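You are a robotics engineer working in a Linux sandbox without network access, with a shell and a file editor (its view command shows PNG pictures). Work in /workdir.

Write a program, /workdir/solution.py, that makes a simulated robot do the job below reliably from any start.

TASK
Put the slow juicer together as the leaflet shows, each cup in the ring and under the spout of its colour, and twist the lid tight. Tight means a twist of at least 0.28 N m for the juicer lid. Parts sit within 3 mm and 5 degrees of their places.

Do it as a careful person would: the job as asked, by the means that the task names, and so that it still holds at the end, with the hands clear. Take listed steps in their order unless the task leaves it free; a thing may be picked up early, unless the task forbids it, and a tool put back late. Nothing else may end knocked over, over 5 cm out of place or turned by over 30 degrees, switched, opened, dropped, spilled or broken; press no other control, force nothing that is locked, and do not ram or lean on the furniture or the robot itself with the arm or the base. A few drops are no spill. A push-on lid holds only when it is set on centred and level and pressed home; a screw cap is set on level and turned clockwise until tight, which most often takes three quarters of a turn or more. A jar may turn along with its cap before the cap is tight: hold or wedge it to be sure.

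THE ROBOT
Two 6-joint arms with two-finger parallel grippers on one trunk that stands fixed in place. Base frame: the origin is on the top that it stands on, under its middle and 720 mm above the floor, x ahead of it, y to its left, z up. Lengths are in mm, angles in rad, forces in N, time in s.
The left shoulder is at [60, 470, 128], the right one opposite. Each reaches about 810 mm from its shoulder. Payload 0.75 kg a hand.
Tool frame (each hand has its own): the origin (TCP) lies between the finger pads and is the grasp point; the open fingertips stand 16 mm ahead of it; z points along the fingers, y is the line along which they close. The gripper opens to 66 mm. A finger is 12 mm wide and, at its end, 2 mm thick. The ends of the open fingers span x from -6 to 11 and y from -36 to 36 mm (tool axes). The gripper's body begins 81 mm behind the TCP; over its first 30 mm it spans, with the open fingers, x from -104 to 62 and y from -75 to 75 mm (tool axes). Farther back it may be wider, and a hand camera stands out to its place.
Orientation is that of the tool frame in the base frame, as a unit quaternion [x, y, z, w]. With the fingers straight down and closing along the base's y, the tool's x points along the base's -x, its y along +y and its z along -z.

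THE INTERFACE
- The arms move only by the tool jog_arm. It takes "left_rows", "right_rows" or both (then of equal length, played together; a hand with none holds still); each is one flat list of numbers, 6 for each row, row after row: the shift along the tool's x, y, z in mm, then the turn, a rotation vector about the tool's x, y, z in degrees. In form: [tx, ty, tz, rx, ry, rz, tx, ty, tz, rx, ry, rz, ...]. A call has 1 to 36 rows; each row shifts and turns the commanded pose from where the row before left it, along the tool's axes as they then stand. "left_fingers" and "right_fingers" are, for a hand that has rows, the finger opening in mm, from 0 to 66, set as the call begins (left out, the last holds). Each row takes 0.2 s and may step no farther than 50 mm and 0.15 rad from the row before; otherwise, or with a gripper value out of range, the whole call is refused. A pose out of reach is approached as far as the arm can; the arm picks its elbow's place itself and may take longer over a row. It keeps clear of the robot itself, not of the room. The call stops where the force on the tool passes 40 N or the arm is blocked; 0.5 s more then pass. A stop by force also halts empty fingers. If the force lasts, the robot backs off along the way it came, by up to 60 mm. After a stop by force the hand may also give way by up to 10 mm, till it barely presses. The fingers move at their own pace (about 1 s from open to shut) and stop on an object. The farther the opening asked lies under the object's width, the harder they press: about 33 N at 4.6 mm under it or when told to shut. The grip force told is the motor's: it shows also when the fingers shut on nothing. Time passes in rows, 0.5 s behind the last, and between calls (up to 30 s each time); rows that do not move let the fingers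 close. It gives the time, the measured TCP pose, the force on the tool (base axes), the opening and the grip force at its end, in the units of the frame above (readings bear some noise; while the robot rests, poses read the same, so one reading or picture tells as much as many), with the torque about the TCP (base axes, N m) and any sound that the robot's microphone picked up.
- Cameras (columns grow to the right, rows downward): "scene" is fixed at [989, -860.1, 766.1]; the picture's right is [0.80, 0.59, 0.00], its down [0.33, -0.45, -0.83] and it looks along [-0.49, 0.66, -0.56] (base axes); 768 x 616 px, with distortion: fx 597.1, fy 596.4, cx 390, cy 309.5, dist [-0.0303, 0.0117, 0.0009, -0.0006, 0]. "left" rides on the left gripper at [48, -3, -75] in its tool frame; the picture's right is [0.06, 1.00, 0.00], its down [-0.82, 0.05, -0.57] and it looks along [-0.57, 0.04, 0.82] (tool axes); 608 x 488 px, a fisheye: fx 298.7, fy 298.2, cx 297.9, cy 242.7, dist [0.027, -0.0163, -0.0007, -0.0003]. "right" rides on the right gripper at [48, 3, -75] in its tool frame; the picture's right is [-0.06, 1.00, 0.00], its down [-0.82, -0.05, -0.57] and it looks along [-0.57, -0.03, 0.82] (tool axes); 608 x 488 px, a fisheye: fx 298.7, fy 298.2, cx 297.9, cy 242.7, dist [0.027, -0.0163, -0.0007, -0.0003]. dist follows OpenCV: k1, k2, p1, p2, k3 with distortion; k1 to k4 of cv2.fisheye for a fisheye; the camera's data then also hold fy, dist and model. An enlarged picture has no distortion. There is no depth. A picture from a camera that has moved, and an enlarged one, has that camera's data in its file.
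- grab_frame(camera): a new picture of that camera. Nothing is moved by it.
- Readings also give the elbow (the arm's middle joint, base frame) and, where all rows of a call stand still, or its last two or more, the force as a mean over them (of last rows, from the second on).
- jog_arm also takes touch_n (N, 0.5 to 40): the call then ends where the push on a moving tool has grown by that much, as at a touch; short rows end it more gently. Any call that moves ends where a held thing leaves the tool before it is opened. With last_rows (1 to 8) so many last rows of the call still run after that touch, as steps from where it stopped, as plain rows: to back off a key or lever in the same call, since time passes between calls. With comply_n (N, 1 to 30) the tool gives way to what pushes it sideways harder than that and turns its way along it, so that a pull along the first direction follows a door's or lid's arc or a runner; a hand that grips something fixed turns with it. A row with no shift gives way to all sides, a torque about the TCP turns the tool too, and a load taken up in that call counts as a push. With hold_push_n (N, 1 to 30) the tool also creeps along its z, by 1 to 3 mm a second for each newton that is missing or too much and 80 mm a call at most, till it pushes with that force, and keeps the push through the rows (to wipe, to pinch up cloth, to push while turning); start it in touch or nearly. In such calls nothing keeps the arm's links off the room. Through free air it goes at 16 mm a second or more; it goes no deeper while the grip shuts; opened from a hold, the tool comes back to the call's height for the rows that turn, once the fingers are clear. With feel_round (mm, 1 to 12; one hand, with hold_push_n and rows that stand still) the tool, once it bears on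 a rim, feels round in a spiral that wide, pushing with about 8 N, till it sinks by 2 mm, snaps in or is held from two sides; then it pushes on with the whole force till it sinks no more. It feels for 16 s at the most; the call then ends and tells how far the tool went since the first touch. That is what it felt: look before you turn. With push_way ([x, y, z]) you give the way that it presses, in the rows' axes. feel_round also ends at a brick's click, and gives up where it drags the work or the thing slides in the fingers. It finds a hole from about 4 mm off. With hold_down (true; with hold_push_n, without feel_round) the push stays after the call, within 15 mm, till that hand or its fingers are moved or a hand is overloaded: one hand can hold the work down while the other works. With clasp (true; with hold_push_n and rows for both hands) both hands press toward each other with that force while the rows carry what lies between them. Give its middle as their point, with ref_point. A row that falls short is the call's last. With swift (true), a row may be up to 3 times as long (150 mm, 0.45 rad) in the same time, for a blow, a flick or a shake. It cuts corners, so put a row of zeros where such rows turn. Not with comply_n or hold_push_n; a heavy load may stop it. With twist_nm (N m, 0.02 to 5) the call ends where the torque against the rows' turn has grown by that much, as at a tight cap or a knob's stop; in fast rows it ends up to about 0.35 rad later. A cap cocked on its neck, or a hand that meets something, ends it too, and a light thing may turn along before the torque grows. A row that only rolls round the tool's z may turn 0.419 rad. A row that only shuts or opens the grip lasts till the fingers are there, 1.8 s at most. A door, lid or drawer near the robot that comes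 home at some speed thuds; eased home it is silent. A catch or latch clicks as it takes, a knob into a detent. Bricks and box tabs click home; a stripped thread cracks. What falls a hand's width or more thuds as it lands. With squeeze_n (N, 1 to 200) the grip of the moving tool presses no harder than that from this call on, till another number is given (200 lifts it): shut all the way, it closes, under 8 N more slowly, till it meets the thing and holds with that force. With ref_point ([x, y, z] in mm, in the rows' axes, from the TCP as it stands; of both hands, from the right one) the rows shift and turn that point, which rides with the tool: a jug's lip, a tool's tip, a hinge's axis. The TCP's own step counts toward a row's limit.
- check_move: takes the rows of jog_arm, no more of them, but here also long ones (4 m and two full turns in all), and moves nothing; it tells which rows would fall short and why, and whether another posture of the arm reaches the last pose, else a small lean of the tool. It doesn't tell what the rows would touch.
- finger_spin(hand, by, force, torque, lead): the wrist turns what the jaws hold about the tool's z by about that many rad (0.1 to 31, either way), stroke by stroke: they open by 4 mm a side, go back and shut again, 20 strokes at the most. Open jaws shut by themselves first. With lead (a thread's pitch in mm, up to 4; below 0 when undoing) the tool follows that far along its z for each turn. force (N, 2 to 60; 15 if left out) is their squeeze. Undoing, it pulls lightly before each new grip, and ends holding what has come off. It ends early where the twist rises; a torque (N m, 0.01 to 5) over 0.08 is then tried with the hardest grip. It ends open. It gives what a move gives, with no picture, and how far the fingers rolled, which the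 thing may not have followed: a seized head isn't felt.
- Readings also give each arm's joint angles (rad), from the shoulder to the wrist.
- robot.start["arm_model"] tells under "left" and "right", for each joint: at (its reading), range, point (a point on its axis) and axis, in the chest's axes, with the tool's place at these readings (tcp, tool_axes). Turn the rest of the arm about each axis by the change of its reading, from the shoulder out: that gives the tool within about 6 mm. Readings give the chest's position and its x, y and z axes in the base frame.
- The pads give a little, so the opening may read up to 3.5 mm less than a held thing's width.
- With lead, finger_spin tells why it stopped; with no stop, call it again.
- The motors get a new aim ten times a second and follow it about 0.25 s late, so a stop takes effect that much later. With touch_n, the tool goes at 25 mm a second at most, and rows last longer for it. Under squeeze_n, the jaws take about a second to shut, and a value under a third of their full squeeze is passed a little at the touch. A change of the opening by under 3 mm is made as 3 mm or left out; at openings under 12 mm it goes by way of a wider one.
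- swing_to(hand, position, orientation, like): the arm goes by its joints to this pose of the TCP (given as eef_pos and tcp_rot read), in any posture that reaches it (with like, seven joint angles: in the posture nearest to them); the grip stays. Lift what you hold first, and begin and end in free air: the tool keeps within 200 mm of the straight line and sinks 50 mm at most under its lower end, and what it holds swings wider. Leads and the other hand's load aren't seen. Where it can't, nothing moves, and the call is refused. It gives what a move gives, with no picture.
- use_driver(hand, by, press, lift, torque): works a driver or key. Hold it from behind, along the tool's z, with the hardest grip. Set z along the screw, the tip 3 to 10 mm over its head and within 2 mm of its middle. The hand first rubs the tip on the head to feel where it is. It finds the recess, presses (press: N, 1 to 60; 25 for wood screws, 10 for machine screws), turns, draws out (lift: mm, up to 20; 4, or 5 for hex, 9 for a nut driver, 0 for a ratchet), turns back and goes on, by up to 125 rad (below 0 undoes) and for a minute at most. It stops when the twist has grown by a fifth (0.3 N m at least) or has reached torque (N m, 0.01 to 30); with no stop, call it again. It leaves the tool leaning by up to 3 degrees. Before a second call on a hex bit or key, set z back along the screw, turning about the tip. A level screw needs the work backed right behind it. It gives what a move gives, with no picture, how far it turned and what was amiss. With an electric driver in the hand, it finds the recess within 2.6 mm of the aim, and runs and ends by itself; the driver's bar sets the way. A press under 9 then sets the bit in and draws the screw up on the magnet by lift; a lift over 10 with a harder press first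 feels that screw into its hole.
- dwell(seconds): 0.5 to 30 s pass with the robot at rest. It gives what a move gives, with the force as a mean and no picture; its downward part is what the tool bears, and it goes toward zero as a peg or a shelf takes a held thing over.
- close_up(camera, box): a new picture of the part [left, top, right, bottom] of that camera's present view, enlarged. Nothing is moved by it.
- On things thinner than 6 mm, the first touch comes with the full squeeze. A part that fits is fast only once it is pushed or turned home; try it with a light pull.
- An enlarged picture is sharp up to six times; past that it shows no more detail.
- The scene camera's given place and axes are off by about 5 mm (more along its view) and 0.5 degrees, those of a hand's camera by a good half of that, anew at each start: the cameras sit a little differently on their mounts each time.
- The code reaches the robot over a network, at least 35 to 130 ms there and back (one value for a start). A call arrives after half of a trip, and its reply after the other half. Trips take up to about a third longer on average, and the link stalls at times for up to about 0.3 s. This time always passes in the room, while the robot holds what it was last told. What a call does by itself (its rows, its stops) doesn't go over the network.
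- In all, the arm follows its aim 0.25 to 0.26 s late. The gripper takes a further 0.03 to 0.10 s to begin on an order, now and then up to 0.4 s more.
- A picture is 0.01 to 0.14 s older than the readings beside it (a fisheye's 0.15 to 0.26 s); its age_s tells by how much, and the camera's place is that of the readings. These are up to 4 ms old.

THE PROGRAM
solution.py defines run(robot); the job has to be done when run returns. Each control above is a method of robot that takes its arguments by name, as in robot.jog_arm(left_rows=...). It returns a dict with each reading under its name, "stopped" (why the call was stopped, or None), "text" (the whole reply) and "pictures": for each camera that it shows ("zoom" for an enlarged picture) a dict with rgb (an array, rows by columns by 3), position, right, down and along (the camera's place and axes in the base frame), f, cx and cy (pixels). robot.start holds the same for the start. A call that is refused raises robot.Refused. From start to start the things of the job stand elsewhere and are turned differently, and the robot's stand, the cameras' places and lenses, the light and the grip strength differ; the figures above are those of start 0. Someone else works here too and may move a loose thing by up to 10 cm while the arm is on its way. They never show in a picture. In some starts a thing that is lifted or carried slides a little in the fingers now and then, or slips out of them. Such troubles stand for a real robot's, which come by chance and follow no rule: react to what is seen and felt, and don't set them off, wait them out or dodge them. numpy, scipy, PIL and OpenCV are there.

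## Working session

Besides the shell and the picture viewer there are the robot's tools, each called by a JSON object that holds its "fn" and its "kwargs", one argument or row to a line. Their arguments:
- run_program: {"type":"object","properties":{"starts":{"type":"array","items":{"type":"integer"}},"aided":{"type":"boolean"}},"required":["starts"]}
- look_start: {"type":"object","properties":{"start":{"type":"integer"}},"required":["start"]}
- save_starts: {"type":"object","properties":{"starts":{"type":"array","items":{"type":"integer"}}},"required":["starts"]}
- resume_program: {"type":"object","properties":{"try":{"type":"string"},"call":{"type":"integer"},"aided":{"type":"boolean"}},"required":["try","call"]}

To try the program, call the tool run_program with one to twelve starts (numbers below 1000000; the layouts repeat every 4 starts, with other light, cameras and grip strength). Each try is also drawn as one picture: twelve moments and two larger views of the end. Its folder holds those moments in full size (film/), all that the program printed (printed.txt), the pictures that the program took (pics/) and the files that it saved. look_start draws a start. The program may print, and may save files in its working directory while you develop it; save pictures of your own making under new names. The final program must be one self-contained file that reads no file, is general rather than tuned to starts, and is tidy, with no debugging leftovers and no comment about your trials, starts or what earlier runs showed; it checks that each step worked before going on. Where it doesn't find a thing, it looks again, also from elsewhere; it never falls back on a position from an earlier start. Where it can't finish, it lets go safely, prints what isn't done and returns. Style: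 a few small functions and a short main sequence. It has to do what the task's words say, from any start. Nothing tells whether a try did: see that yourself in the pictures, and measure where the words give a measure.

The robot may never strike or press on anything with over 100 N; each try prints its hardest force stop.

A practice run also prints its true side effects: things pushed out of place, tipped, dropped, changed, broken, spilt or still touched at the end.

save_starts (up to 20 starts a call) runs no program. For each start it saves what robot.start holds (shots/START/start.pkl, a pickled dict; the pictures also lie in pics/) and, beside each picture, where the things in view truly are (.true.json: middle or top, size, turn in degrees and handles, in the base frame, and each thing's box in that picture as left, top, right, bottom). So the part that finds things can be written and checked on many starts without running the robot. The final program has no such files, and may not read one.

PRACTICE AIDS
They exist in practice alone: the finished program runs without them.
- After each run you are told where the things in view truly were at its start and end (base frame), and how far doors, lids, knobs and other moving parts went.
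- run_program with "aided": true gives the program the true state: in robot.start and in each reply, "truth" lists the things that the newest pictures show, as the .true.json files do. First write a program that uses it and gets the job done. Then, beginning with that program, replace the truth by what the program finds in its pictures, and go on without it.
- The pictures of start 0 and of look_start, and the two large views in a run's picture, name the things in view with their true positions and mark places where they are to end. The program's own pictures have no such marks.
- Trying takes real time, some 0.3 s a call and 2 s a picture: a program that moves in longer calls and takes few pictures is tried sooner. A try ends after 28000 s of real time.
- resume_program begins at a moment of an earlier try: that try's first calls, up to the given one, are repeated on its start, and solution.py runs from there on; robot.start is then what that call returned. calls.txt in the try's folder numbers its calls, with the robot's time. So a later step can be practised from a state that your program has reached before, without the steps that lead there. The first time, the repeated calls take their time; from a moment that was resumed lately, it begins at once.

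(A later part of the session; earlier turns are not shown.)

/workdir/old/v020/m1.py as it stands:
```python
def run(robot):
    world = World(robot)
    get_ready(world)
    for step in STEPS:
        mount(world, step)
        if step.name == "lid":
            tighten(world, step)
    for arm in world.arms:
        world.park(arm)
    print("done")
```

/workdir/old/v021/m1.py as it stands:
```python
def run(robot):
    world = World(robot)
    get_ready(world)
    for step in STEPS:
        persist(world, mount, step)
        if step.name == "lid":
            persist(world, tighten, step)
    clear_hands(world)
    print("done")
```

```bash
cd /workdir; cat dev/p8_job.py dev/m1.py
```

```text
# ---------------------------------------------------------------- the job

ROUGH = np.array([2.5, 2.5, 4, 1.5, 1.5, 1.5])                  # leeways: mm and degrees
FINE = np.array([1.0, 1.0, 1.0, 0.7, 0.7, 0.5])
STROKE = 60 * DEG                                               # one turn of the hand at the lid
LID_TRAVEL = 4.0                                                # how far the thread draws the lid down


@dataclass
class Step:
    """How a part goes on.  Heights are those of the part over its seat."""
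    name: str
    base: str               # the part that it sits on
    seat: tuple             # where, in that one's frame
    hold: tuple             # radius and height at which the pads take it
    width: float            # how wide it is there
    opening: float
    tilts: tuple            # how far the hand may lean (degrees), the best first
    heights: tuple          # where it is lined up; it is brought in at the first
    gate: float             # where its tightest fit begins
    deep: float             # below this it is in and may be let go
    stop: float = 0         # it is lowered no farther than this
    dip: float = 0          # it enters with one edge first, leaning by this many degrees ...
    bias: float = 0         # ... and shifted by this much away from that edge
    feel: float = 0         # it is turned through this many degrees till it takes


STEPS = [
    Step("juice cup", "motor", (-RING_X, 0, 11.3), (0, 70), 54, 66, (30, 40, 50), (45, 15), 6, 3),
    Step("pulp cup", "motor", (RING_X, 0, 11.3), (0, 70), 54, 66, (30, 40, 50), (45, 15), 6, 3),
    Step("drum", "motor", (0, 0, 124.1), (60.4, 74), 3, 32, (42, 46), (80, 58, 18), 9.6, 2.5),
    Step("strainer", "drum", (0, 0, 4), (54.5, 81), 6, 26, (55, 62), (110, 92, 25), 15, 12.5,
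         stop=10.5, dip=3, bias=1.5),
    Step("auger", "motor", (0, 0, 139), (0, 78), 17, 50, (45, 50, 55), (100, 82, 43), 33, 6, feel=60),
    Step("lid", "drum", (0, 0, 78), (0, 64), 47, 66, (60, 70), (52, 16), 7, 3, dip=2, bias=-1.5),
    Step("pusher", "lid", (0, 0, 33), (0, 78), 30, 60, (65, 72, 80), (85, 63), 52, 35, dip=9, bias=1.5),
]


@dataclass
class Grasp:
    """The hand points towards `azimuth`, leaning by `tilt`; it takes a rim on its left (`side` 1)
    or its right (-1)."""
    step: Step
    azimuth: float
    tilt: float
    side: int

    def ahead(self):
        return np.array([np.cos(self.azimuth), np.sin(self.azimuth), 0])

    def across(self):
        return self.side * np.cross(UP, self.ahead())

    def on(self, T, back=0):
        """The tool's pose on a part at T, or `back` mm away from it on the way in or out."""
        radius, height = self.step.hold
        left = unit(np.cross(T[:3, 2], self.ahead()))
        tool = tool_pose(apply(T, height * UP) + radius * self.side * left, self.azimuth, self.tilt)
        away = 0.7 * T[:3, 2] - 0.3 * np.cross(left, T[:3, 2]) if radius else -tool[:3, 2]
        return pose(back * away) @ tool

    def turned(self, angle):
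        return replace(self, azimuth=self.azimuth + angle)

    def like(self, tool):
        return replace(self, azimuth=heading(tool[:, 2]), tilt=np.pi - lean(tool))


def seat_pose(world, step, height=0):
    return raised(upright(world.parts[step.base].T @ pose(step.seat)), height)


def off_seat(world, step):
    """How a part lies against its seat: mm sideways, mm up, degrees of lean or of wrong turn."""
    part = world.parts[step.name]
    T = inv(seat_pose(world, step)) @ part.T
    angle = norm(rotvec(T)) if part.shape.handed else lean(T)
    return norm(apply(T, part.shape.fit_height * UP)[:2]), T[2, 3], angle / DEG


def is_seated(world, step):
    return np.less(off_seat(world, step), (2.9, 3, 2.5)).all()


def arm_for(world, step):
    home = world.parts[step.name].home
    return min(world.arms, key=lambda arm: norm(home[:3, 3] - arm.shoulder))


def azimuths(arm, T):
    """The ways in which a hand might point at a part at T."""
    return heading(T[:3, 3] - arm.shoulder) + np.arange(-70, 71, 10) * DEG


def grasp_cost(world, arm, grasp, T, rise):
    """How awkward and how cramped it is to hold a part at T and `rise` mm higher."""
    tools = [grasp.on(T), grasp.on(T, 70)]
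    points = np.concatenate([apply(tool, hand_points(grasp.step.opening)) for tool in tools])
    gap = world.clearance(points, [world.parts[grasp.step.name], *world.stack[1:]])
    skew = wrap(grasp.azimuth - heading(T[:3, 3] - arm.shoulder))
    return (arm.strain(tools[0]) + arm.strain(raised(tools[0], rise))
            + max(0, 2 - gap / 12) ** 2 + 0.3 * skew ** 2)


def plan(world, arm, step):
    """The best pair of grasps: where the part is, and where it goes.  A fallen part is taken as if
    the hand had fallen over with it."""
    part, seat, options = world.parts[step.name], seat_pose(world, step), []
    fall = lean(part.T) * (lean(part.T) > 25 * DEG)
    picks, puts = [heading(part.T[:, 2])] if fall else azimuths(arm, part.T), azimuths(arm, seat)
    if part.shape.handed:
        puts = picks + wrap(heading(seat[:, 0]) - heading(part.T[:, 0]))
    for tilt, side in product(np.array(step.tilts) * DEG, (1, -1) if step.hold[0] else (1,)):
        takes = [Grasp(step, azimuth, tilt - fall, side) for azimuth in picks]
        gives = [Grasp(step, azimuth, tilt, side) for azimuth in puts]
        costs = np.add.outer([grasp_cost(world, arm, g, part.T, 80) for g in takes],
                             [max(grasp_cost(world, arm, g.turned(turn * DEG), seat, step.heights[0])
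                                  for turn in {0, -step.feel}) for g in gives])
        costs += 0.2 * np.subtract.outer([arm.joints(g.on(part.T))[3] for g in takes],
                                         [arm.joints(g.on(seat))[3] for g in gives]) ** 2
        costs += 1e6 * part.shape.handed * (1 - np.eye(*costs.shape))
        i, j = np.unravel_index(costs.argmin(), costs.shape)
        options.append((costs[i, j] + 0.5 * tilt, takes[i], gives[j]))
    cost, take, give = min(options, key=lambda option: option[0])  #DBG
    note("PLAN", step.name, cost, arm.side, take.azimuth / DEG, give.azimuth / DEG, take.tilt / DEG, take.side)  #DBG
    return min(options, key=lambda option: option[0])[1:]


def look_at_part(world, arm, part):
    """Measure a hand and the part that it is about to take, or has just taken, against each other."""
    views = {None: world.view(None, outline(part)), arm: world.view(arm)}
    if arm.held:
        loose = ([part], apply(arm.tool, PAD), 2, 3)
    elif is_on_table(part) and lean(part.T) < DEG / 10:
        loose = ([part], part.T[:3, 3], np.array([2, 2, 1]), UP * part.shape.handed)
    else:
        loose = ([part], part.T[:3, 3], 2, 1)
    if not world.look(views, [part, *world.besides(part)], [loose, ([views[None]], part.T[:3, 3], 1, 0)]):
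        raise Trouble(f"the {part.name} is not where it should be")


def look_at_seat(world, arm, step, rocking=False):
    """Measure a part against what it goes on, in all the cameras that can see it; tells whether both
    were seen.  `rocking` allows for the whole stack leaning on the motor."""
    part, helper, stack = world.parts[step.name], world.other(arm), world.stack
    around = np.r_[outline(part), outline(Body(part.shape, seat_pose(world, step, -25)))]
    views = {None: world.view(None, around)}
    if not step.seat[0]:
        views[helper] = world.view(helper, around)
    views[arm] = world.view(arm)
    loose = [([part], apply(arm.tool, PAD) if arm.held else part.T[:3, 3], 1.2, 1.5),
             ([views[None]], part.T[:3, 3], 1, 0)]
    if stack[1:]:
        loose.append((stack[1:], stack[1].T[:3, 3], np.array([0.4, 0.4, 0.1]), 0.15))
    if rocking:
        loose.insert(0, (stack[1:], stack[1].T[:3, 3], 0.7, np.array([1, 1, 0.3])))
    bodies = [part] + [other for other in world.besides(part) if is_near(other, stack[0])]
    seen = world.look(views, bodies, loose, enough=lambda seen: seen[0] and seen[1:].any())
    note("  OFF", step.name, np.array(off_seat(world, step)), (part.T - seat_pose(world, step))[:2, 3])  #DBG
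    return seen


def is_seen_at_seat(world, arm, step):
    """Look for a part that was let go at its seat: in it, or else where it was left."""
    part = world.parts[step.name]
    for T in (seat_pose(world, step), part.T):
        part.T = T
        if look_at_seat(world, arm, step):
            return True
    return False


def is_near(a, b):
    return norm((a.T - b.T)[:2, 3]) < 150


def approach(world, arm, grasp):
    """Bring the open hand before its part, and see that the part is still there."""
    part = world.parts[grasp.step.name]
    arm.open(grasp.step.opening)
    world.travel(arm, raised(grasp.on(part.T, 65), 45 * is_on_table(part)))
    look_at_part(world, arm, part)
    arm.go(grasp.on(part.T, 65), ROUGH)


def take_hold(world, arm, grasp):
    """Bring the open fingers round the part under the cameras, and shut them."""
    part = world.parts[grasp.step.name]
    for _ in range(3):
        look_at_part(world, arm, part)
        if arm.is_at(grasp.on(part.T), 2 * FINE):
            break
        arm.grasp = grasp
        arm.go(grasp.on(part.T), 1.5 * FINE)
    note("grasp miss", arm.miss(arm.tool, grasp.on(part.T), 1))  #DBG
    arm.grasp = grasp
    if not arm.is_at(grasp.on(part.T), 2 * ROUGH):
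        raise Trouble(f"the fingers did not get round the {part.name}")
    arm.shut()
    note("width", arm.width)  #DBG
    if not holds(arm):
        raise Trouble(f"the fingers missed the {part.name}")


def holds(arm):
    width = arm.grasp.step.width
    return -2 < (arm.width - width) / (1 + width / 25) < 3


def pick(world, arm, grasp):
    part = world.parts[grasp.step.name]
    approach(world, arm, grasp)
    take_hold(world, arm, grasp)
    arm.held, arm.in_hand = part, inv(arm.tool) @ part.T
    arm.follow(straight(arm.tool, raised(arm.tool, 30), 5))
    look_at_part(world, arm, part)


def watch(world, arm):
    """Put a free hand where its camera has a clear view of the top of the motor."""
    grasp = Grasp(STEPS[-1], heading(world.stack[0].T[:3, 3] - arm.shoulder), 50 * DEG, 1)
    place = apply(world.stack[0].T, 320 * UP) - 175 * grasp.ahead()
    arm.open(66)
    world.travel(arm, tool_pose(place, grasp.azimuth, grasp.tilt))
    if arm.doubt > 2:
        world.take_bearings(arm)


def over_seat(world, arm, grasp, height):
    """The tool's pose that holds its part `height` mm over the seat.

    A tight part comes leaning and a little aside, so that its low edge enters freely and guides
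    the rest; it is centred and then set level as it passes its gate."""
    step, seat = grasp.step, seat_pose(world, grasp.step, height)
    tool = seat @ inv(arm.in_hand)
    turn = 0 if arm.held.shape.handed else grasp.azimuth - heading(tool[:, 2])
    dip = np.clip(height - step.gate + 1.5 + step.dip, 0, step.dip) * DEG
    bias = np.interp(height - step.gate, (-1, 2), (0, step.bias))
    return (about(apply(seat, arm.held.shape.fit_height * UP), dip * grasp.side * grasp.ahead(),
                  bias * grasp.across()) @ about(seat[:3, 3], turn * UP) @ tool)


def leeway_for(part, leeway):
    return leeway * [1, 1, 1, 1, 1, 1 if part.shape.handed else 6]


def line_up(world, arm, grasp, height):
    """Bring the held part to a height over its seat and see that it is there."""
    last = height == grasp.step.heights[-1]
    leeway = leeway_for(arm.held, FINE if last else ROUGH / 1.5)
    leeway[2] = 4
    for attempt in range(3):
        arm.go(over_seat(world, arm, grasp, height), leeway)
        if (arm.doubt > 1.2 or last and not attempt) and not look_at_seat(world, arm, grasp.step):
            raise Trouble(f"the {grasp.step.name} or its seat was lost from sight")
        if arm.is_at(over_seat(world, arm, grasp, height), 1.3 * leeway):
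            return


def turn_part(world, arm, part, angle, press, **options):
    """Set a gripped part upright on the motor's axis and turn it clockwise, pressing on it."""
    axis = np.r_[world.stack[0].T[:2, 3], part.T[2, 3]]
    tool = about(part.T[:3, 3], np.cross(part.T[:3, 2], UP), axis - part.T[:3, 3]) @ arm.tool
    arm.follow(straight(arm.tool, tool, 2), 3)
    turns = np.linspace(0, angle, max(round(angle / DEG / 2), 8) + 1)[1:]
    return arm.follow([about(axis, -turn * UP) @ tool for turn in turns], press, **options)


def lower(world, arm, grasp):
    """Let the held part down in small steps.  Where it bears on something, it is pressed only
    lightly, looked at and eased about.  Tells whether it went in."""
    step, leeway = grasp.step, leeway_for(arm.held, FINE)
    pressed, stalls = 0, 0
    for _ in range(70):
        height, stalled = off_seat(world, step)[1], pressed > 7
        note("   lower", height, pressed)  #DBG
        if stalled or height < step.stop:
            seen = look_at_seat(world, arm, step)
            height, stalls = off_seat(world, step)[1], stalls + 1
            if height < step.deep and (height < step.stop + 3 or stalls > 2 or not seen):
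                return True
            if stalls > 3 + step.feel / 7 or not seen:
                return False
            pressed -= 1
        drop = 0 if stalled else 2.5 if abs(height - step.gate) < 9 or height < 8 else 6
        goal, before = over_seat(world, arm, grasp, height - drop), arm.tool[2, 3]
        if stalled and step.feel and height > 13:
            turn_part(world, arm, arm.held, min(height / 3, 9) * DEG, 7)
            grasp, pressed = grasp.like(arm.tool), 8
        elif stalled and stalls > 1:
            way = np.array([np.cos(2.4 * stalls), np.sin(2.4 * stalls), 0])
            arm.steer(about(arm.held.T[:3, 3], (-1) ** stalls * DEG * UP, 1.2 * way) @ goal, leeway)
        else:
            arm.steer(goal, leeway)
        moved = abs(before - arm.tool[2, 3])
        pressed = max(0, pressed + drop - moved) * (0.5 if moved > 1.5 else 1)
    return False


def let_go(arm):
    """Take the push off, open the fingers and back away the way they came."""
    arm.relax()
    arm.open(arm.grasp.step.opening)
    back_off(arm)


def back_off(arm):
    grasp, arm.grasp = arm.grasp.like(arm.tool), None
    away = (grasp.on(pose(), 70) - grasp.on(pose()))[:3, 3]
    arm.follow(straight(arm.tool, pose(away) @ arm.tool, 7))


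def place(world, arm, grasp):
    step = grasp.step
    outward = pose(world.stack[0].T[:3, 0] * np.sign(step.seat[0]) * 20)
    world.travel(arm, outward @ over_seat(world, arm, grasp, step.heights[0]))
    if not look_at_seat(world, arm, step):
        raise Trouble(f"the {step.name} or its seat was lost from sight")
    arm.go(over_seat(world, arm, grasp, step.heights[0] - 8), ROUGH)
    for height in step.heights[1:-1]:
        line_up(world, arm, grasp, height)
    for _ in range(4):
        line_up(world, arm, grasp, step.heights[-1])
        checkpoint(world, "lined up " + step.name, arm=arm.side, grasp=vars(grasp) | {"step": step.name})  #DBG
        if lower(world, arm, grasp):
            return let_go(arm)
        arm.follow(straight(arm.tool, raised(arm.tool, step.heights[-1] + 12 - off_seat(world, step)[1]), 5))
    raise Trouble(f"the {step.name} did not go in")


def mount(world, step):
    """Put a part in its place, from the table or from wherever an earlier attempt has left it."""
    checkpoint(world, step.name)  #DBG
    part = world.parts[step.name]
    if not (off_seat(world, step)[0] < 60 and is_seen_at_seat(world, arm_for(world, step), step)):
        world.review(step.name)
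        part.home = raised(upright(part.T), BOARD_Z - part.T[2, 3])
    if not is_seated(world, step):
        arm = arm_for(world, step)
        take, give = plan(world, arm, step)
        if not step.seat[0]:
            watch(world, world.other(arm))
        pick(world, arm, take)
        place(world, arm, give)
        if not (is_seen_at_seat(world, arm, step) and is_seated(world, step)):
            raise Trouble(f"the {step.name} does not sit in its place")
    world.stack += [part] * (not step.seat[0])


def plan_twist(world, step):
    """The arm and the grasp from which the lid is turned through a stroke most easily."""
    lid, options = world.parts[step.name], []
    for arm, tilt in product(world.arms, np.arange(50, 71, 5) * DEG):
        grasp = Grasp(step, heading(lid.T[:3, 3] - arm.shoulder) + STROKE / 2, tilt, 1)
        cost = max(arm.strain(grasp.turned(-turn).on(lid.T, back))
                   for turn in np.linspace(0, STROKE, 5) for back in (0, 65))
        options.append((cost + tilt, arm, grasp))
    return min(options, key=lambda option: option[0])[1:]


def is_screwed_down(world, arm, step):
    """Look whether the lid has gone down its thread, with the drum still flat on the motor."""
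    seen = look_at_seat(world, arm, step, rocking=True)
    aside, height, angle = off_seat(world, step)
    return seen and aside < 2 and height < -LID_TRAVEL + 1.5 and max(angle, lean(world.stack[1].T) / DEG) < 1.5


def tighten(world, step):
    """Twist the lid by its chute, stroke by stroke, till the twist has risen past the mark."""
    checkpoint(world, "twist")  #DBG
    lid = world.parts[step.name]
    arm, grasp = plan_twist(world, step)
    watch(world, world.other(arm))
    arm.reset_aim()
    approach(world, arm, grasp)
    for torque in [0.45] * 7 + [0.32] * 5:
        take_hold(world, arm, grasp)
        stopped = turn_part(world, arm, lid, STROKE, 4, may_stop=True, twist_nm=torque)
        note("stroke", stopped)  #DBG
        arm.open(step.opening)
        if is_screwed_down(world, arm, step) and "torque grew" in (stopped or ""):
            return back_off(arm)
        turned = wrap(heading(arm.tool[:, 2]) - grasp.azimuth)
        arm.follow([grasp.turned(share * turned).on(lid.T) for share in 1 - eased(15)])
    raise Trouble("the lid did not come tight")


def put_back(world, arm):
    """Stand a held part where it came from."""
    home = arm.held.home
    tool = home @ inv(arm.in_hand)
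    if not arm.held.shape.handed:
        grasp = arm.grasp.like(tool)
        turn = min(azimuths(arm, home) - grasp.azimuth,
                   key=lambda turn: grasp_cost(world, arm, grasp.turned(turn), home, 40))
        tool = about(home[:3, 3], turn * UP) @ tool
    world.travel(arm, raised(tool, 40))
    world.take_bearings(arm)
    arm.go(raised(tool, 15), ROUGH)
    arm.follow(straight(arm.tool, tool, 3), 7)
    arm.held.T = home


def clear_hands(world):
    """Get both hands empty and out of the way, setting down what they hold."""
    for arm in sorted(world.arms, key=lambda arm: not arm.grasp):
        if arm.held and holds(arm):
            put_back(world, arm)
        if arm.grasp:
            let_go(arm)
        world.park(arm)


def recover(world):
    """After trouble: clear the hands and see where they and the juicer are."""
    clear_hands(world)
    if world.stack:
        if not is_seated(world, STEPS[0]):
            world.review("motor")
        for arm in world.arms:
            world.take_bearings(arm)


def persist(world, action, *details):
    """Do something, in several attempts if need be; tells whether it worked."""
    for attempt in range(6):
        try:
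            if attempt:
                recover(world)
            action(world, *details)
            return True
        except (Trouble, world.robot.Refused) as trouble:
            print("trouble:", trouble)
            note("TROUBLE", trouble)  #DBG
            checkpoint(world, "trouble")  #DBG
    return False


def get_ready(world):
    for arm in world.arms:
        world.park(arm)
        world.calibrate(arm)
    world.survey()
    for arm in world.arms:
        world.take_bearings(arm)
    for name in SHAPES:
        if name not in world.parts:
            world.find(name)
    world.stack.append(world.parts["motor"])


def run(robot):
    world = World(robot)
    jobs = [(f"the {step.name} is not in its place", mount, step) for step in STEPS]
    jobs.insert(-1, ("the lid is not tight", tighten, STEPS[-2]))
    if persist(world, get_ready):
        while jobs and persist(world, *jobs[0][1:]):
            jobs.pop(0)
    undone = [job[0] for job in jobs]
    if not persist(world, clear_hands):
        undone.append("the hands are not clear")
    print("not done: " + ", ".join(undone) if undone else "done")
```

```bash
cd /workdir; cat dev/p6_arm.py dev/p7_world.py
```

```text
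# ---------------------------------------------------------------- arms

PAD = np.array([3.0, 0.0, 4.0])                                 # middle of the pads, in the tool frame
PLAY = np.array([0.004, 0.012, 0.008, 0.001, 0.001, 0.001])     # how far friction holds each joint back


class Trouble(Exception):
    """A step did not work out."""


def tool_pose(point, azimuth, tilt):
    """Pads at a point and closing level; the fingers lean from straight down towards `azimuth`."""
    return pose(point, azimuth * UP) @ pose(turn=(0, np.pi - tilt, 0)) @ pose(-PAD)


def distance(a, b):
    """How far apart two poses are; a degree counts as 5 mm."""
    return max(norm(b[:3, 3] - a[:3, 3]), norm(rotvec(inv(a) @ b)) / DEG * 5)


def eased(count):
    share = np.arange(1, count + 1) / count
    return 0.4 * share + 0.3 * (1 - np.cos(np.pi * share))


def straight(a, b, pace):
    """Poses from a to b, about `pace` mm apart."""
    turn, shift = rotvec(b @ inv(a)), b[:3, 3] - a[:3, 3]
    return [about(a[:3, 3], s * turn, s * shift) @ a for s in eased(int(distance(a, b) / pace) + 1)]


class Arm:
    """One arm.  `aim` is the commanded pose, `read` the pose that the motors tell, and `tool` the
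    true pose as far as the pictures have shown it.  `sag` is the joints' lag in free air."""

    def __init__(self, robot, side):
        self.robot, self.side = robot, side
        model = robot.start["arm_model"][side]
        shoulder, elbow, wrist = np.array(model["point"])[[1, 3, 5]]
        self.shoulder = shoulder + robot.start["chest position"]
        self.upper, self.fore = norm(elbow - shoulder), norm(wrist - elbow)
        self.hand = norm(model["tcp"] - wrist)
        ahead = (elbow - shoulder)[:2] @ unit((wrist - shoulder)[:2])
        self.crook = np.arctan2(ahead, (elbow - shoulder)[2]) - model["at"][1]
        self.limits = np.delete(model["range"], 2, axis=0)
        self.grasp, self.held, self.in_hand = None, None, None
        self.slack, self.sag = np.zeros(6), np.zeros(6)
        self.matrix, self.pull, self.rest = np.eye(18), np.zeros(18), np.eye(4)
        self.take(robot.start)
        self.aim, self.seen = self.read.copy(), np.eye(4)
        self.mount = self.camera = inv(self.read) @ View(robot.start["pictures"][side]).T

    def take(self, reply):
        self.width, self.angles = reply[self.side + "_width"], list(reply[self.side + "_joint angles"])
        self.force = np.array(reply[self.side + "_contact_force"])  #DBG
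        self.torque = np.array(reply[self.side + "_ft_torque"])
        turn = Rotation.from_quat(reply[self.side + "_tcp_rot"]).as_rotvec()
        self.stand_at(pose(reply[self.side + "_eef_pos"], turn))

    def stand_at(self, read):
        self.read, self.tool = read, read @ self.error(read)
        if self.held:
            self.held.T = self.tool @ self.in_hand

    def flaws(self, T):
        """How the tool would be off at T by a usual error of each joint, its base and its mount."""
        q = self.joints(T)
        moved = [self.forward(q + turn) for turn in np.diag([0.02, 0.02, 0.02, 0.03, 0.03, 0.05])]
        moved += [motion(numbers) @ T for numbers in np.diag([6, 6, 3, 0.3, 0.3, 0.3])]
        moved += [T @ motion(numbers) for numbers in np.diag([2, 2, 2, 1, 1, 1])]
        return np.column_stack([twist(inv(self.forward(q)) @ other) for other in moved])

    def error(self, T):
        """Where the tool is expected to be, seen from the pose T that the motors tell."""
        return motion(self.flaws(T) @ np.linalg.solve(self.matrix, self.pull)) @ self.rest

    def learn(self, tool):
        """Take in the true pose of the tool, as pictures have shown it."""
        weight = min(distance(self.seen, self.read) / 150, 1) / np.array([2, 2, 2, 0.5, 0.5, 0.5]) ** 2
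        flaws, error = self.flaws(self.read), inv(self.read) @ tool
        self.matrix = self.matrix + flaws.T * weight @ flaws
        self.pull = self.pull + flaws.T * weight @ twist(error)
        self.rest = self.rest @ inv(self.error(self.read)) @ error
        self.tool, self.seen = tool, self.read

    @property
    def doubt(self):
        """By how many mm `tool` may be off: it grows with the way gone since the last look."""
        return min(0.5 + 0.025 * distance(self.seen, self.read), 6)

    def forward(self, q):
        waist = Rotation.from_rotvec(q[0] * UP)
        fore = waist * Rotation.from_rotvec((0, q[1] + q[2], 0))
        hand = fore * Rotation.from_euler("ZYZ", q[3:])
        upper = waist * Rotation.from_rotvec((0, q[1] + self.crook, 0))
        reach = upper.apply(self.upper * UP) + fore.apply(self.fore * UP) + hand.apply(self.hand * UP)
        return pose(self.shoulder + reach, hand.as_rotvec())

    def wrist(self, T):
        return T[:3, 3] - self.hand * T[:3, 2] - self.shoulder

    def joints(self, T):
        """Joint angles for a tool pose; the wrist always bends the same way, so it never flips."""
        wrist = self.wrist(T)
        span = min(norm(wrist), self.upper + self.fore - 0.01)
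        rise, bend = (np.arccos(np.clip((a * a + span * span - b * b) / (2 * a * span), -1, 1))
                      for a, b in ((self.upper, self.fore), (self.fore, self.upper)))
        line = np.arctan2(norm(wrist[:2]), wrist[2])
        R = Rotation.from_euler("ZY", (heading(wrist), line + bend)).as_matrix().T @ T[:3, :3]
        return np.array([heading(wrist), line - rise - self.crook, rise + bend + self.crook,
                         heading(R[:, 2]), lean(R), np.arctan2(R[2, 1], -R[2, 0])])

    def strain(self, T):
        """How awkward a tool pose is: 0 if easy, 1 or more at the edge of the reach."""
        q = self.joints(T)
        stretch = (norm(self.wrist(T)) - self.upper - self.fore + 70) / 45
        margin = np.minimum(q - self.limits[:, 0], self.limits[:, 1] - q).min()
        return max(0, stretch) ** 2 + max(0, 1.6 - margin / 0.3) ** 2 + max(0, 2 - q[4] / 0.25) ** 2

    def reaches(self, T):
        q = self.joints(T)
        return (norm(self.wrist(T)) < self.upper + self.fore - 2
                and (q > self.limits[:, 0]).all() and (q < self.limits[:, 1]).all())

    def slack_after(self, aims):
        """On which side of its play (-1 to 1) each joint is driven after these commanded poses."""
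        slack = self.slack
        for turn in np.diff([self.joints(T) for T in [self.aim, *aims]], axis=0):
            slack = np.clip(slack + turn / PLAY, -1, 1)
        return slack

    def lag(self):
        """How far the joints trail their command, apart from their play."""
        return self.joints(self.aim) - self.joints(self.read) - self.slack * PLAY

    def eased_aim(self, push):
        """The commanded joints, taken back till they lie no more than `push` mm beyond an obstacle."""
        load = self.lag() - self.sag
        beyond = distance(self.read, self.forward(self.joints(self.read) + load))
        return self.joints(self.aim) - load * (1 - push / max(beyond, push))

    def play(self, aims, fingers=None, may_stop=False, **options):
        """Run through commanded poses; returns why the arm stopped early, if it may."""
        if not all(map(self.reaches, aims)):
            raise Trouble(f"a place is out of the {self.side} arm's reach")
        if fingers is not None:
            options[self.side + "_fingers"] = float(fingers)
        aims = [T for a, b in zip([self.aim, *aims], aims)
                for T in (straight(a, b, 28) if distance(a, b) > 40 else [b])]
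        for first in range(0, len(aims), 36):
            poses = [self.aim, *aims[first:first + 36]]
            rows = np.ravel([twist(inv(a) @ b) for a, b in zip(poses, poses[1:])])
            reply = self.robot.jog_arm(**{self.side + "_rows": rows.round(4).tolist()}, **options)
            self.take(reply)
            self.slack = self.slack_after(poses) * (not reply["stopped"])
            self.aim = self.read.copy() if reply["stopped"] else poses[-1]
            if reply["stopped"] and not may_stop:
                raise Trouble(reply["stopped"])
            if reply["stopped"]:
                return reply["stopped"]
        return None

    def reset_aim(self):
        """In free air: command a pose outright, since stops and contacts shift the commanded one."""
        self.aim = raised(self.read, 8)
        self.take(self.robot.swing_to(
            hand=self.side, position=self.aim[:3, 3].tolist(), like=self.angles,
            orientation=Rotation.from_matrix(self.aim[:3, :3]).as_quat().tolist()))
        self.sag = self.lag()

    def relax(self):
        """Take all push off what the hand bears on."""
        self.play(straight(self.aim, self.forward(self.joints(self.read) + self.sag), 4))
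        self.slack = np.zeros(6)

    def shut(self):
        self.play([self.aim] * 2, 0)

    def open(self, width):
        self.held = None
        self.play([self.aim] * 2, width)
        self.sag = self.lag()

    def sweep(self, a, b, pace):
        """Poses from a to b with all joints turning evenly."""
        first = self.joints(a)
        turn = self.joints(b) - first
        coarse = [self.forward(first + s * turn) for s in np.linspace(0, 1, 9)]
        count = 8 * max(distance(p, q) for p, q in zip(coarse, coarse[1:])) / pace
        return [self.forward(first + s * turn) for s in eased(int(count) + 1)]

    def follow(self, path, press=0, **options):
        """Run through true poses of the tool, aiming off for the known errors, sag and friction,
        and `press` mm lower."""
        q, path = self.joints(self.read), [raised(T, -press) for T in path]
        lag, slack, aims = self.eased_aim(4) - q - self.slack * PLAY, self.slack, []
        errors = [self.error(self.read), self.error(path[-1])]
        for share, T in zip(np.arange(1, len(path) + 1) / len(path), path):
            before = q
            q = self.joints(T @ inv(errors[0] @ motion(share * twist(inv(errors[0]) @ errors[1]))))
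            slack = np.clip(slack + (q - before) / 0.002, -1, 1)
            aims.append(self.forward(q + lag + slack * PLAY))
        if not all(map(self.reaches, path)):
            raise Trouble(f"a place is out of the {self.side} arm's reach")
        stopped = self.play(aims, **options)
        self.sag = self.sag if press else self.lag()
        return stopped

    def miss(self, T, goal, leeway):
        """By how many leeways a tool pose is off, where it matters: at the held part or the pads."""
        point = apply(self.in_hand, self.held.shape.fit_height * UP) if self.held else PAD
        return np.r_[apply(T, point) - apply(goal, point), rotvec(T @ inv(goal)) / DEG] / leeway

    def steer(self, goal, leeway, pace=4):
        """One short move towards a true pose.  The big joints jerk, above all when they turn back,
        so each is left alone if the others can do the job within the leeway."""
        q, error = self.joints(self.read), self.error(goal)

        def miss(turn):
            return self.miss(self.forward(q + turn) @ error, goal, leeway)

        slopes = np.column_stack([miss(turn) - miss(0) for turn in np.eye(6) * 1e-4]) / 1e-4
        options = []
        for big in product((0, 1), repeat=3):
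            used, turn = np.r_[big, 1, 1, 1], np.zeros(6)
            for _ in range(2):
                turn -= np.linalg.solve((slopes * used).T @ (slopes * used) + 400 * np.eye(6),
                                        (slopes * used).T @ miss(turn))
            cross = used * (np.sign(turn) - self.slack) * PLAY
            jerk = norm(slopes.T) * (0.0015 * used + 0.2 * abs(cross))
            options.append((norm(miss(turn)) ** 2 + norm(jerk) ** 2, turn, cross))
        _, turn, cross = min(options, key=lambda option: option[0])
        start, count = self.eased_aim(14), int(distance(self.tool, goal) / pace) + 1
        self.play([self.forward(start + cross + share * turn) for share in np.arange(1, count + 1) / count])
        note("      steer", turn * 1e3, cross[:3] * 1e3, self.miss(self.tool, goal, 1), self.force)  #DBG

    def is_at(self, goal, leeway):
        miss = self.miss(self.tool, goal, leeway)
        return max(norm(miss[:2]), abs(miss[2]), norm(miss[3:]) / 2) < 1

    def go(self, goal, leeway, pace=6):
        """Go straight to a true pose and steer till the tool is there, within the leeway."""
        if distance(self.tool, goal) > 20:
            self.follow(straight(self.tool, goal, pace))
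        for _ in range(5):
            if not self.is_at(goal, leeway):
                self.steer(goal, leeway)


# ---------------------------------------------------------------- keeping track of the room

WORK_AREA = ((230, 730), (-640, 640))
SLIDE = 8                                                       # how far a part usually slides in the fingers
FAIR, GOOD, CLEAR = 0.5, 0.6, 0.7                               # how well a model's edges match a picture


def outline(body):
    """Points that enclose a part."""
    rings = [ring(r, z) for r, top in body.shape.bulk for z in (0, top)]
    return apply(body.T, np.concatenate([*rings, body.shape.points[::6]]))


def hand_points(width):
    """Points all over a gripper (tool frame)."""
    return np.concatenate([((block[:, None] + block) / 2)[np.triu_indices(len(block))][::3]
                           for block in gripper_blocks(width)] + gripper_blocks(width))


def leaflet_gap(points):
    """How far the points are from the leaflet and its stand, which lean in front of the trunk."""
    x, y, z = np.transpose(points)
    return np.maximum(abs(y) - 240, np.maximum(z - 270, (x + 0.7 * z - 300) / 1.2))


def best(matches, axis=None):
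    """The best of the matches, leaving out what was not in sight."""
    return np.fmax.reduce(matches, axis=axis)


def set_poses(poses):
    for thing, T in poses.items():
        thing.T = T


class World:
    """The arms, the parts and the scene camera, in one frame that the pictures keep true.

    Where a camera is to be named, an arm stands for its hand's camera and None for the scene's."""

    def __init__(self, robot):
        self.robot, self.parts, self.stack = robot, {}, []
        self.arms = [Arm(robot, side) for side in ("left", "right")]
        self.lenses = {arm: View(robot.start["pictures"][arm.side]) for arm in self.arms}
        self.scene = self.lenses[None] = View(robot.start["pictures"]["scene"])

    def other(self, arm):
        return self.arms[arm is self.arms[0]]

    def view(self, arm, points=None):
        """A new picture: all that a camera sees, or the points enlarged."""
        name, lens = arm.side if arm else "scene", self.lenses[arm]
        if points is None:
            view = View(self.robot.grab_frame(camera=name)["pictures"][name])
        else:
            lens.T = arm.tool @ arm.camera if arm else lens.T
            pixels = lens.project(points)
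            low, high = pixels.min(0), pixels.max(0)
            spare = 15 * lens.focal[0] / norm(points.mean(0) - lens.T[:3, 3])
            half = lens.size * np.clip((((high - low) / 2 + spare) / lens.size).max(), 1 / 12, 0.499)
            middle = np.clip((low + high) / 2, half, lens.size - half)
            corners = [int(value) for value in (*(middle - half), *(middle + half))]
            view = View(self.robot.close_up(camera=name, box=corners)["pictures"]["zoom"])
        if arm:
            arm.stand_at(view.T @ inv(arm.mount))
        view.T = arm.tool @ arm.camera if arm else lens.T
        return view

    def gripper(self, arm):
        shape = Shape()
        for corners in gripper_blocks(arm.width):
            shape.block(corners)
        return Body(shape, arm.tool)

    def besides(self, *bodies):
        return [part for part in self.parts.values() if part not in bodies]

    def hiding(self, *bodies):
        """Everything that may hide the bodies."""
        return self.besides(*bodies) + [self.gripper(arm) for arm in self.arms]

    def calibrate(self, arm):
        """Learn where the hand's camera sits, from the open fingers in its picture."""
        view = self.view(arm)
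        fingers = Body(finger_edges(arm.width), arm.tool)
        free = Freedom([view], view.T[:3, 3], 3.5, 0.2)
        match = fit([view], [fingers], [], [free], 14, 2)[0].item()
        note("mount", arm.side, match, free.moved * free.spread)  #DBG
        if match > GOOD:
            arm.camera = inv(fingers.T) @ view.T

    def look(self, views, bodies, loose=(), enough=lambda seen: seen[0]):
        """Fit the hands' poses to the views (a dict by camera), and with them those of the `loose`
        groups: (members, pivot, mm, degrees).  Where the first body does not fit clearly, it may
        have been moved or have slid in the fingers, and is sought from farther off.
        Tells whether `enough` of the bodies were seen; if not, nothing is changed."""
        hands = {arm: self.gripper(arm) for arm in self.arms}
        others, pictures = self.besides(*bodies) + list(hands.values()), list(views.values())
        arms, before = list(filter(None, views)), {thing: thing.T for thing in [*pictures, *bodies, *others]}
        holders, results = [arm for arm in arms if arm.held], []

        def ride(arm, doubt, load):
            members = [views[arm], hands[arm], *filter(None, [load])]
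            return Freedom(members, apply(arm.tool, -40 * UP), doubt, doubt / 3)

        def fits_clearly(rides):
            freedoms = [Freedom(*group) for group in loose]
            match, score = fit(pictures, bodies, others, rides + freedoms, 7)
            lost = [m < FAIR for m, arm in zip(best(match, 1), views) if arm and not arm.held]
            good = enough((match > GOOD).any(0) | ((match > FAIR).sum(0) > 1)) and not any(lost)
            show(self, views, bodies, others, match, rides, freedoms, good, score)  #DBG
            results.append((good, score + (not results), {thing: thing.T for thing in before}))
            return good and not (match[:, 0] < CLEAR).any()

        for wide in (1, 2):
            rides = [ride(arm, wide * arm.doubt, arm.held) for arm in arms]
            for free in filter(lambda free: free.spread[0] > 1.2, rides):
                fit(pictures, bodies, others, [free], min(7 * free.spread[0], 60), 2 * wide - 1)
            if not fits_clearly(rides) and loose:
                members, pivot, shift, turn = loose[0]
                set_poses({arm.held: raised(arm.held.T, -SLIDE) for arm in holders})
                fit(pictures, bodies, others, [Freedom(members, pivot, 4 * shift, 4 * turn)], 35, 2)
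                for arm in holders:
                    fit([views[arm]], bodies, others, [ride(arm, 2 * arm.doubt, None)], 20)
                fits_clearly(rides)
            good, _, poses = max(results, key=lambda result: result[:2])
            if good and (poses is results[0][2] or not holders):
                break
            grips = {arm.held: arm.tool @ inv(hands[arm].T) @ arm.held.T for arm in holders}
            set_poses(before | grips)
        set_poses(poses if good else before)
        for arm in arms * bool(good):
            arm.learn(hands[arm].T)
            arm.in_hand = inv(arm.tool) @ arm.held.T if arm.held else None
        return good

    def take_bearings(self, arm):
        """Learn where a hand is from all the parts that its camera sees."""
        view, parts = self.view(arm), self.besides(self.other(arm).held)
        parts.sort(key=lambda part: -len(visible_edges(view, part, self.hiding())[0]))
        return self.look({arm: view}, parts, enough=lambda seen: seen[0] or seen.sum() > 1)

    def confirm(self, name, T, arm=None):
        """Fit a part near a pose in an enlarged picture; returns match, body and view."""
        body = Body(SHAPES[name], T, name)
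        view, others = self.view(arm, outline(body)), self.hiding(self.parts.get(name))
        turn = (3, 3, 3) if name in self.parts else (0, 0, 3 * body.shape.handed)
        free = Freedom([body], apply(T, body.shape.height / 2 * UP), (5, 5, 6), turn)
        match = np.nan_to_num(fit([view], [body], others, [free], 12)[0].item())
        former = self.parts.get(name, body).T
        body.T = max(both_ways(body.T), key=lambda T: colour_score(view, Body(body.shape, T), others)
                     + 0.2 * T[:3, 0] @ former[:3, 0])
        wrong_colour = colour_score(view, body, others) < -0.1 and not body.shape.handed
        show(self, {arm: view}, [body], others, np.array([[match]]), [], [], not wrong_colour, 0)  #DBG
        return 0 if wrong_colour else match, body, view

    def search_for(self, name, view, arm=None):
        """The part and its enlarged picture, from the best place in a view that bears it out.
        A part that is sought anew may have fallen over."""
        shape, found = SHAPES[name], (GOOD - 0.05, None, None)
        for tilt in (0, shape.lies * DEG) if shape.lies and name in self.parts else (0,):
            for T in candidates(view, name, WORK_AREA, floor(name), tilt, 6):
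                middle = apply(T, shape.height / 2 * UP)
                gaps = [norm((middle - other.T[:3, 3])[:2]) - other.shape.radius
                        for other in self.besides(self.parts.get(name))]
                if min([leaflet_gap(middle * [1, 1, 0]), *gaps]) > shape.radius - 25:
                    found = max(found, self.confirm(name, T, arm), key=lambda option: option[0])
                if found[0] > CLEAR:
                    return found[1:]
        return found[1:]

    def survey(self):
        """Find the parts; their known sizes and heights then set the scene camera right."""
        whole, views = self.view(None), []
        for name in SHAPES:
            part, view = self.search_for(name, whole)
            if part:
                self.parts[name] = part
                views.append(view)
        parts = list(self.parts.values())
        if len(parts) < 3:
            raise Trouble("the parts were not found")
        rise = np.median([floor(part.name) - part.T[2, 3] for part in parts])
        for thing in [self.scene, *views, *parts]:
            thing.T = raised(thing.T, rise)
        for part in parts:
            part.T = grounded(part, self.scene)
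        freedoms = [Freedom([part], part.T[:3, 3], (3, 3, 0), (0, 0, part.shape.handed)) for part in parts]
        freedoms.append(Freedom([self.scene, *views], self.scene.T[:3, 3], 5, 0.5))
        fit(views, parts, self.hiding(*parts), freedoms, 2)

    def find(self, name):
        """Look for a part all over the table: from the scene camera, then from each hand."""
        for arm in self.arms:
            if not arm.held:
                self.park(arm)
        part, view = self.search_for(name, self.view(None))
        for offset in ((0, 0, 0), (60, 0, 90), (-20, -150, 60)):
            for arm in self.arms:
                if not part and not arm.held:
                    self.park(arm, offset)
                    self.take_bearings(arm)
                    part, view = self.search_for(name, self.view(arm), arm)
        if not part:
            raise Trouble(f"the {name} was not found")
        self.parts.setdefault(name, part).T = grounded(part, view)

    def review(self, name):
        """See that a part is still where it was on the table; if not, find it again."""
        part = self.parts[name]
        match, body, view = self.confirm(name, part.T) if is_on_table(part) else (0, None, None)
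        if match > GOOD:
            part.T = grounded(body, view)
        else:
            self.find(name)

    def clearance(self, points, ignore=()):
        """The least gap between the points and the table, the parts and the leaflet's stand."""
        gaps = [points[:, 2] - BOARD_Z, leaflet_gap(points)]
        for part in self.besides(*ignore):
            p = apply(inv(part.T), points)
            gaps += [np.maximum(norm(p[:, :2]) - r, p[:, 2] - top) for r, top in part.shape.bulk]
        return np.min(gaps)

    def travel(self, arm, goal):
        """Take a hand to a pose, rising first as far as it has to to pass over everything."""
        points, routes = hand_points(arm.width), []
        if arm.held:
            points = np.r_[points, apply(inv(arm.tool), outline(arm.held))]
        if norm(rotvec(inv(arm.aim) @ arm.read)) > 3 * DEG:
            arm.reset_aim()
        if distance(arm.tool, goal) < 25:
            return
        low, high = sorted([arm.tool[2, 3], goal[2, 3]])
        for level in np.arange(low, high + 200, 20):
            a, b = (raised(T, max(0, level - T[2, 3])) for T in (arm.tool, goal))
            if arm.strain(a) < 9 and arm.strain(b) < 2.5 or not routes:
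                gap = min(self.clearance(apply(T, points), [arm.held]) for T in [a, *arm.sweep(a, b, 30)])
                routes.append((min(gap, 28), -level, a, b))
                if gap >= 28:
                    break
        gap, _, a, b = max(routes, key=lambda route: route[:2])
        note("travel", arm.side, "gap", gap, "up", a[2, 3] - arm.tool[2, 3], b[2, 3] - goal[2, 3], "q", arm.joints(goal), arm.strain(goal))  #DBG
        if gap < 0:
            raise Trouble(f"the {arm.side} hand has no clear way")
        pace, near = 18 if arm.held else 28, arm.forward(0.25 * arm.joints(a) + 0.75 * arm.joints(b))
        arm.follow(straight(arm.tool, a, pace) + arm.sweep(a, near, pace))
        arm.follow(arm.sweep(arm.tool, b, pace) + straight(b, goal, pace))
        note("  arrived", arm.miss(arm.tool, goal, 1))  #DBG

    def park(self, arm, offset=(0, 0, 0)):
        """Put a hand out of the way, looking at the table; the offset's y counts outwards."""
        shift = np.array([250, 0, 200]) + np.multiply(offset, [1, np.sign(arm.shoulder[1]), 1])
        self.travel(arm, tool_pose(arm.shoulder + shift, heading(shift), 10 * DEG))


def is_on_table(part):
    return part.foot() < 3 * BOARD_Z


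def floor(name):
    return 0 if name == "motor" else BOARD_Z


def grounded(part, view):
    """The part's pose, moved along the view's ray till it rests on its floor."""
    if lean(part.T) < 3 * DEG:
        part = Body(part.shape, upright(part.T), part.name)
    ray = part.T[:3, 3] - view.T[:3, 3]
    return pose(ray * (floor(part.name) - part.foot()) / ray[2]) @ part.T
```

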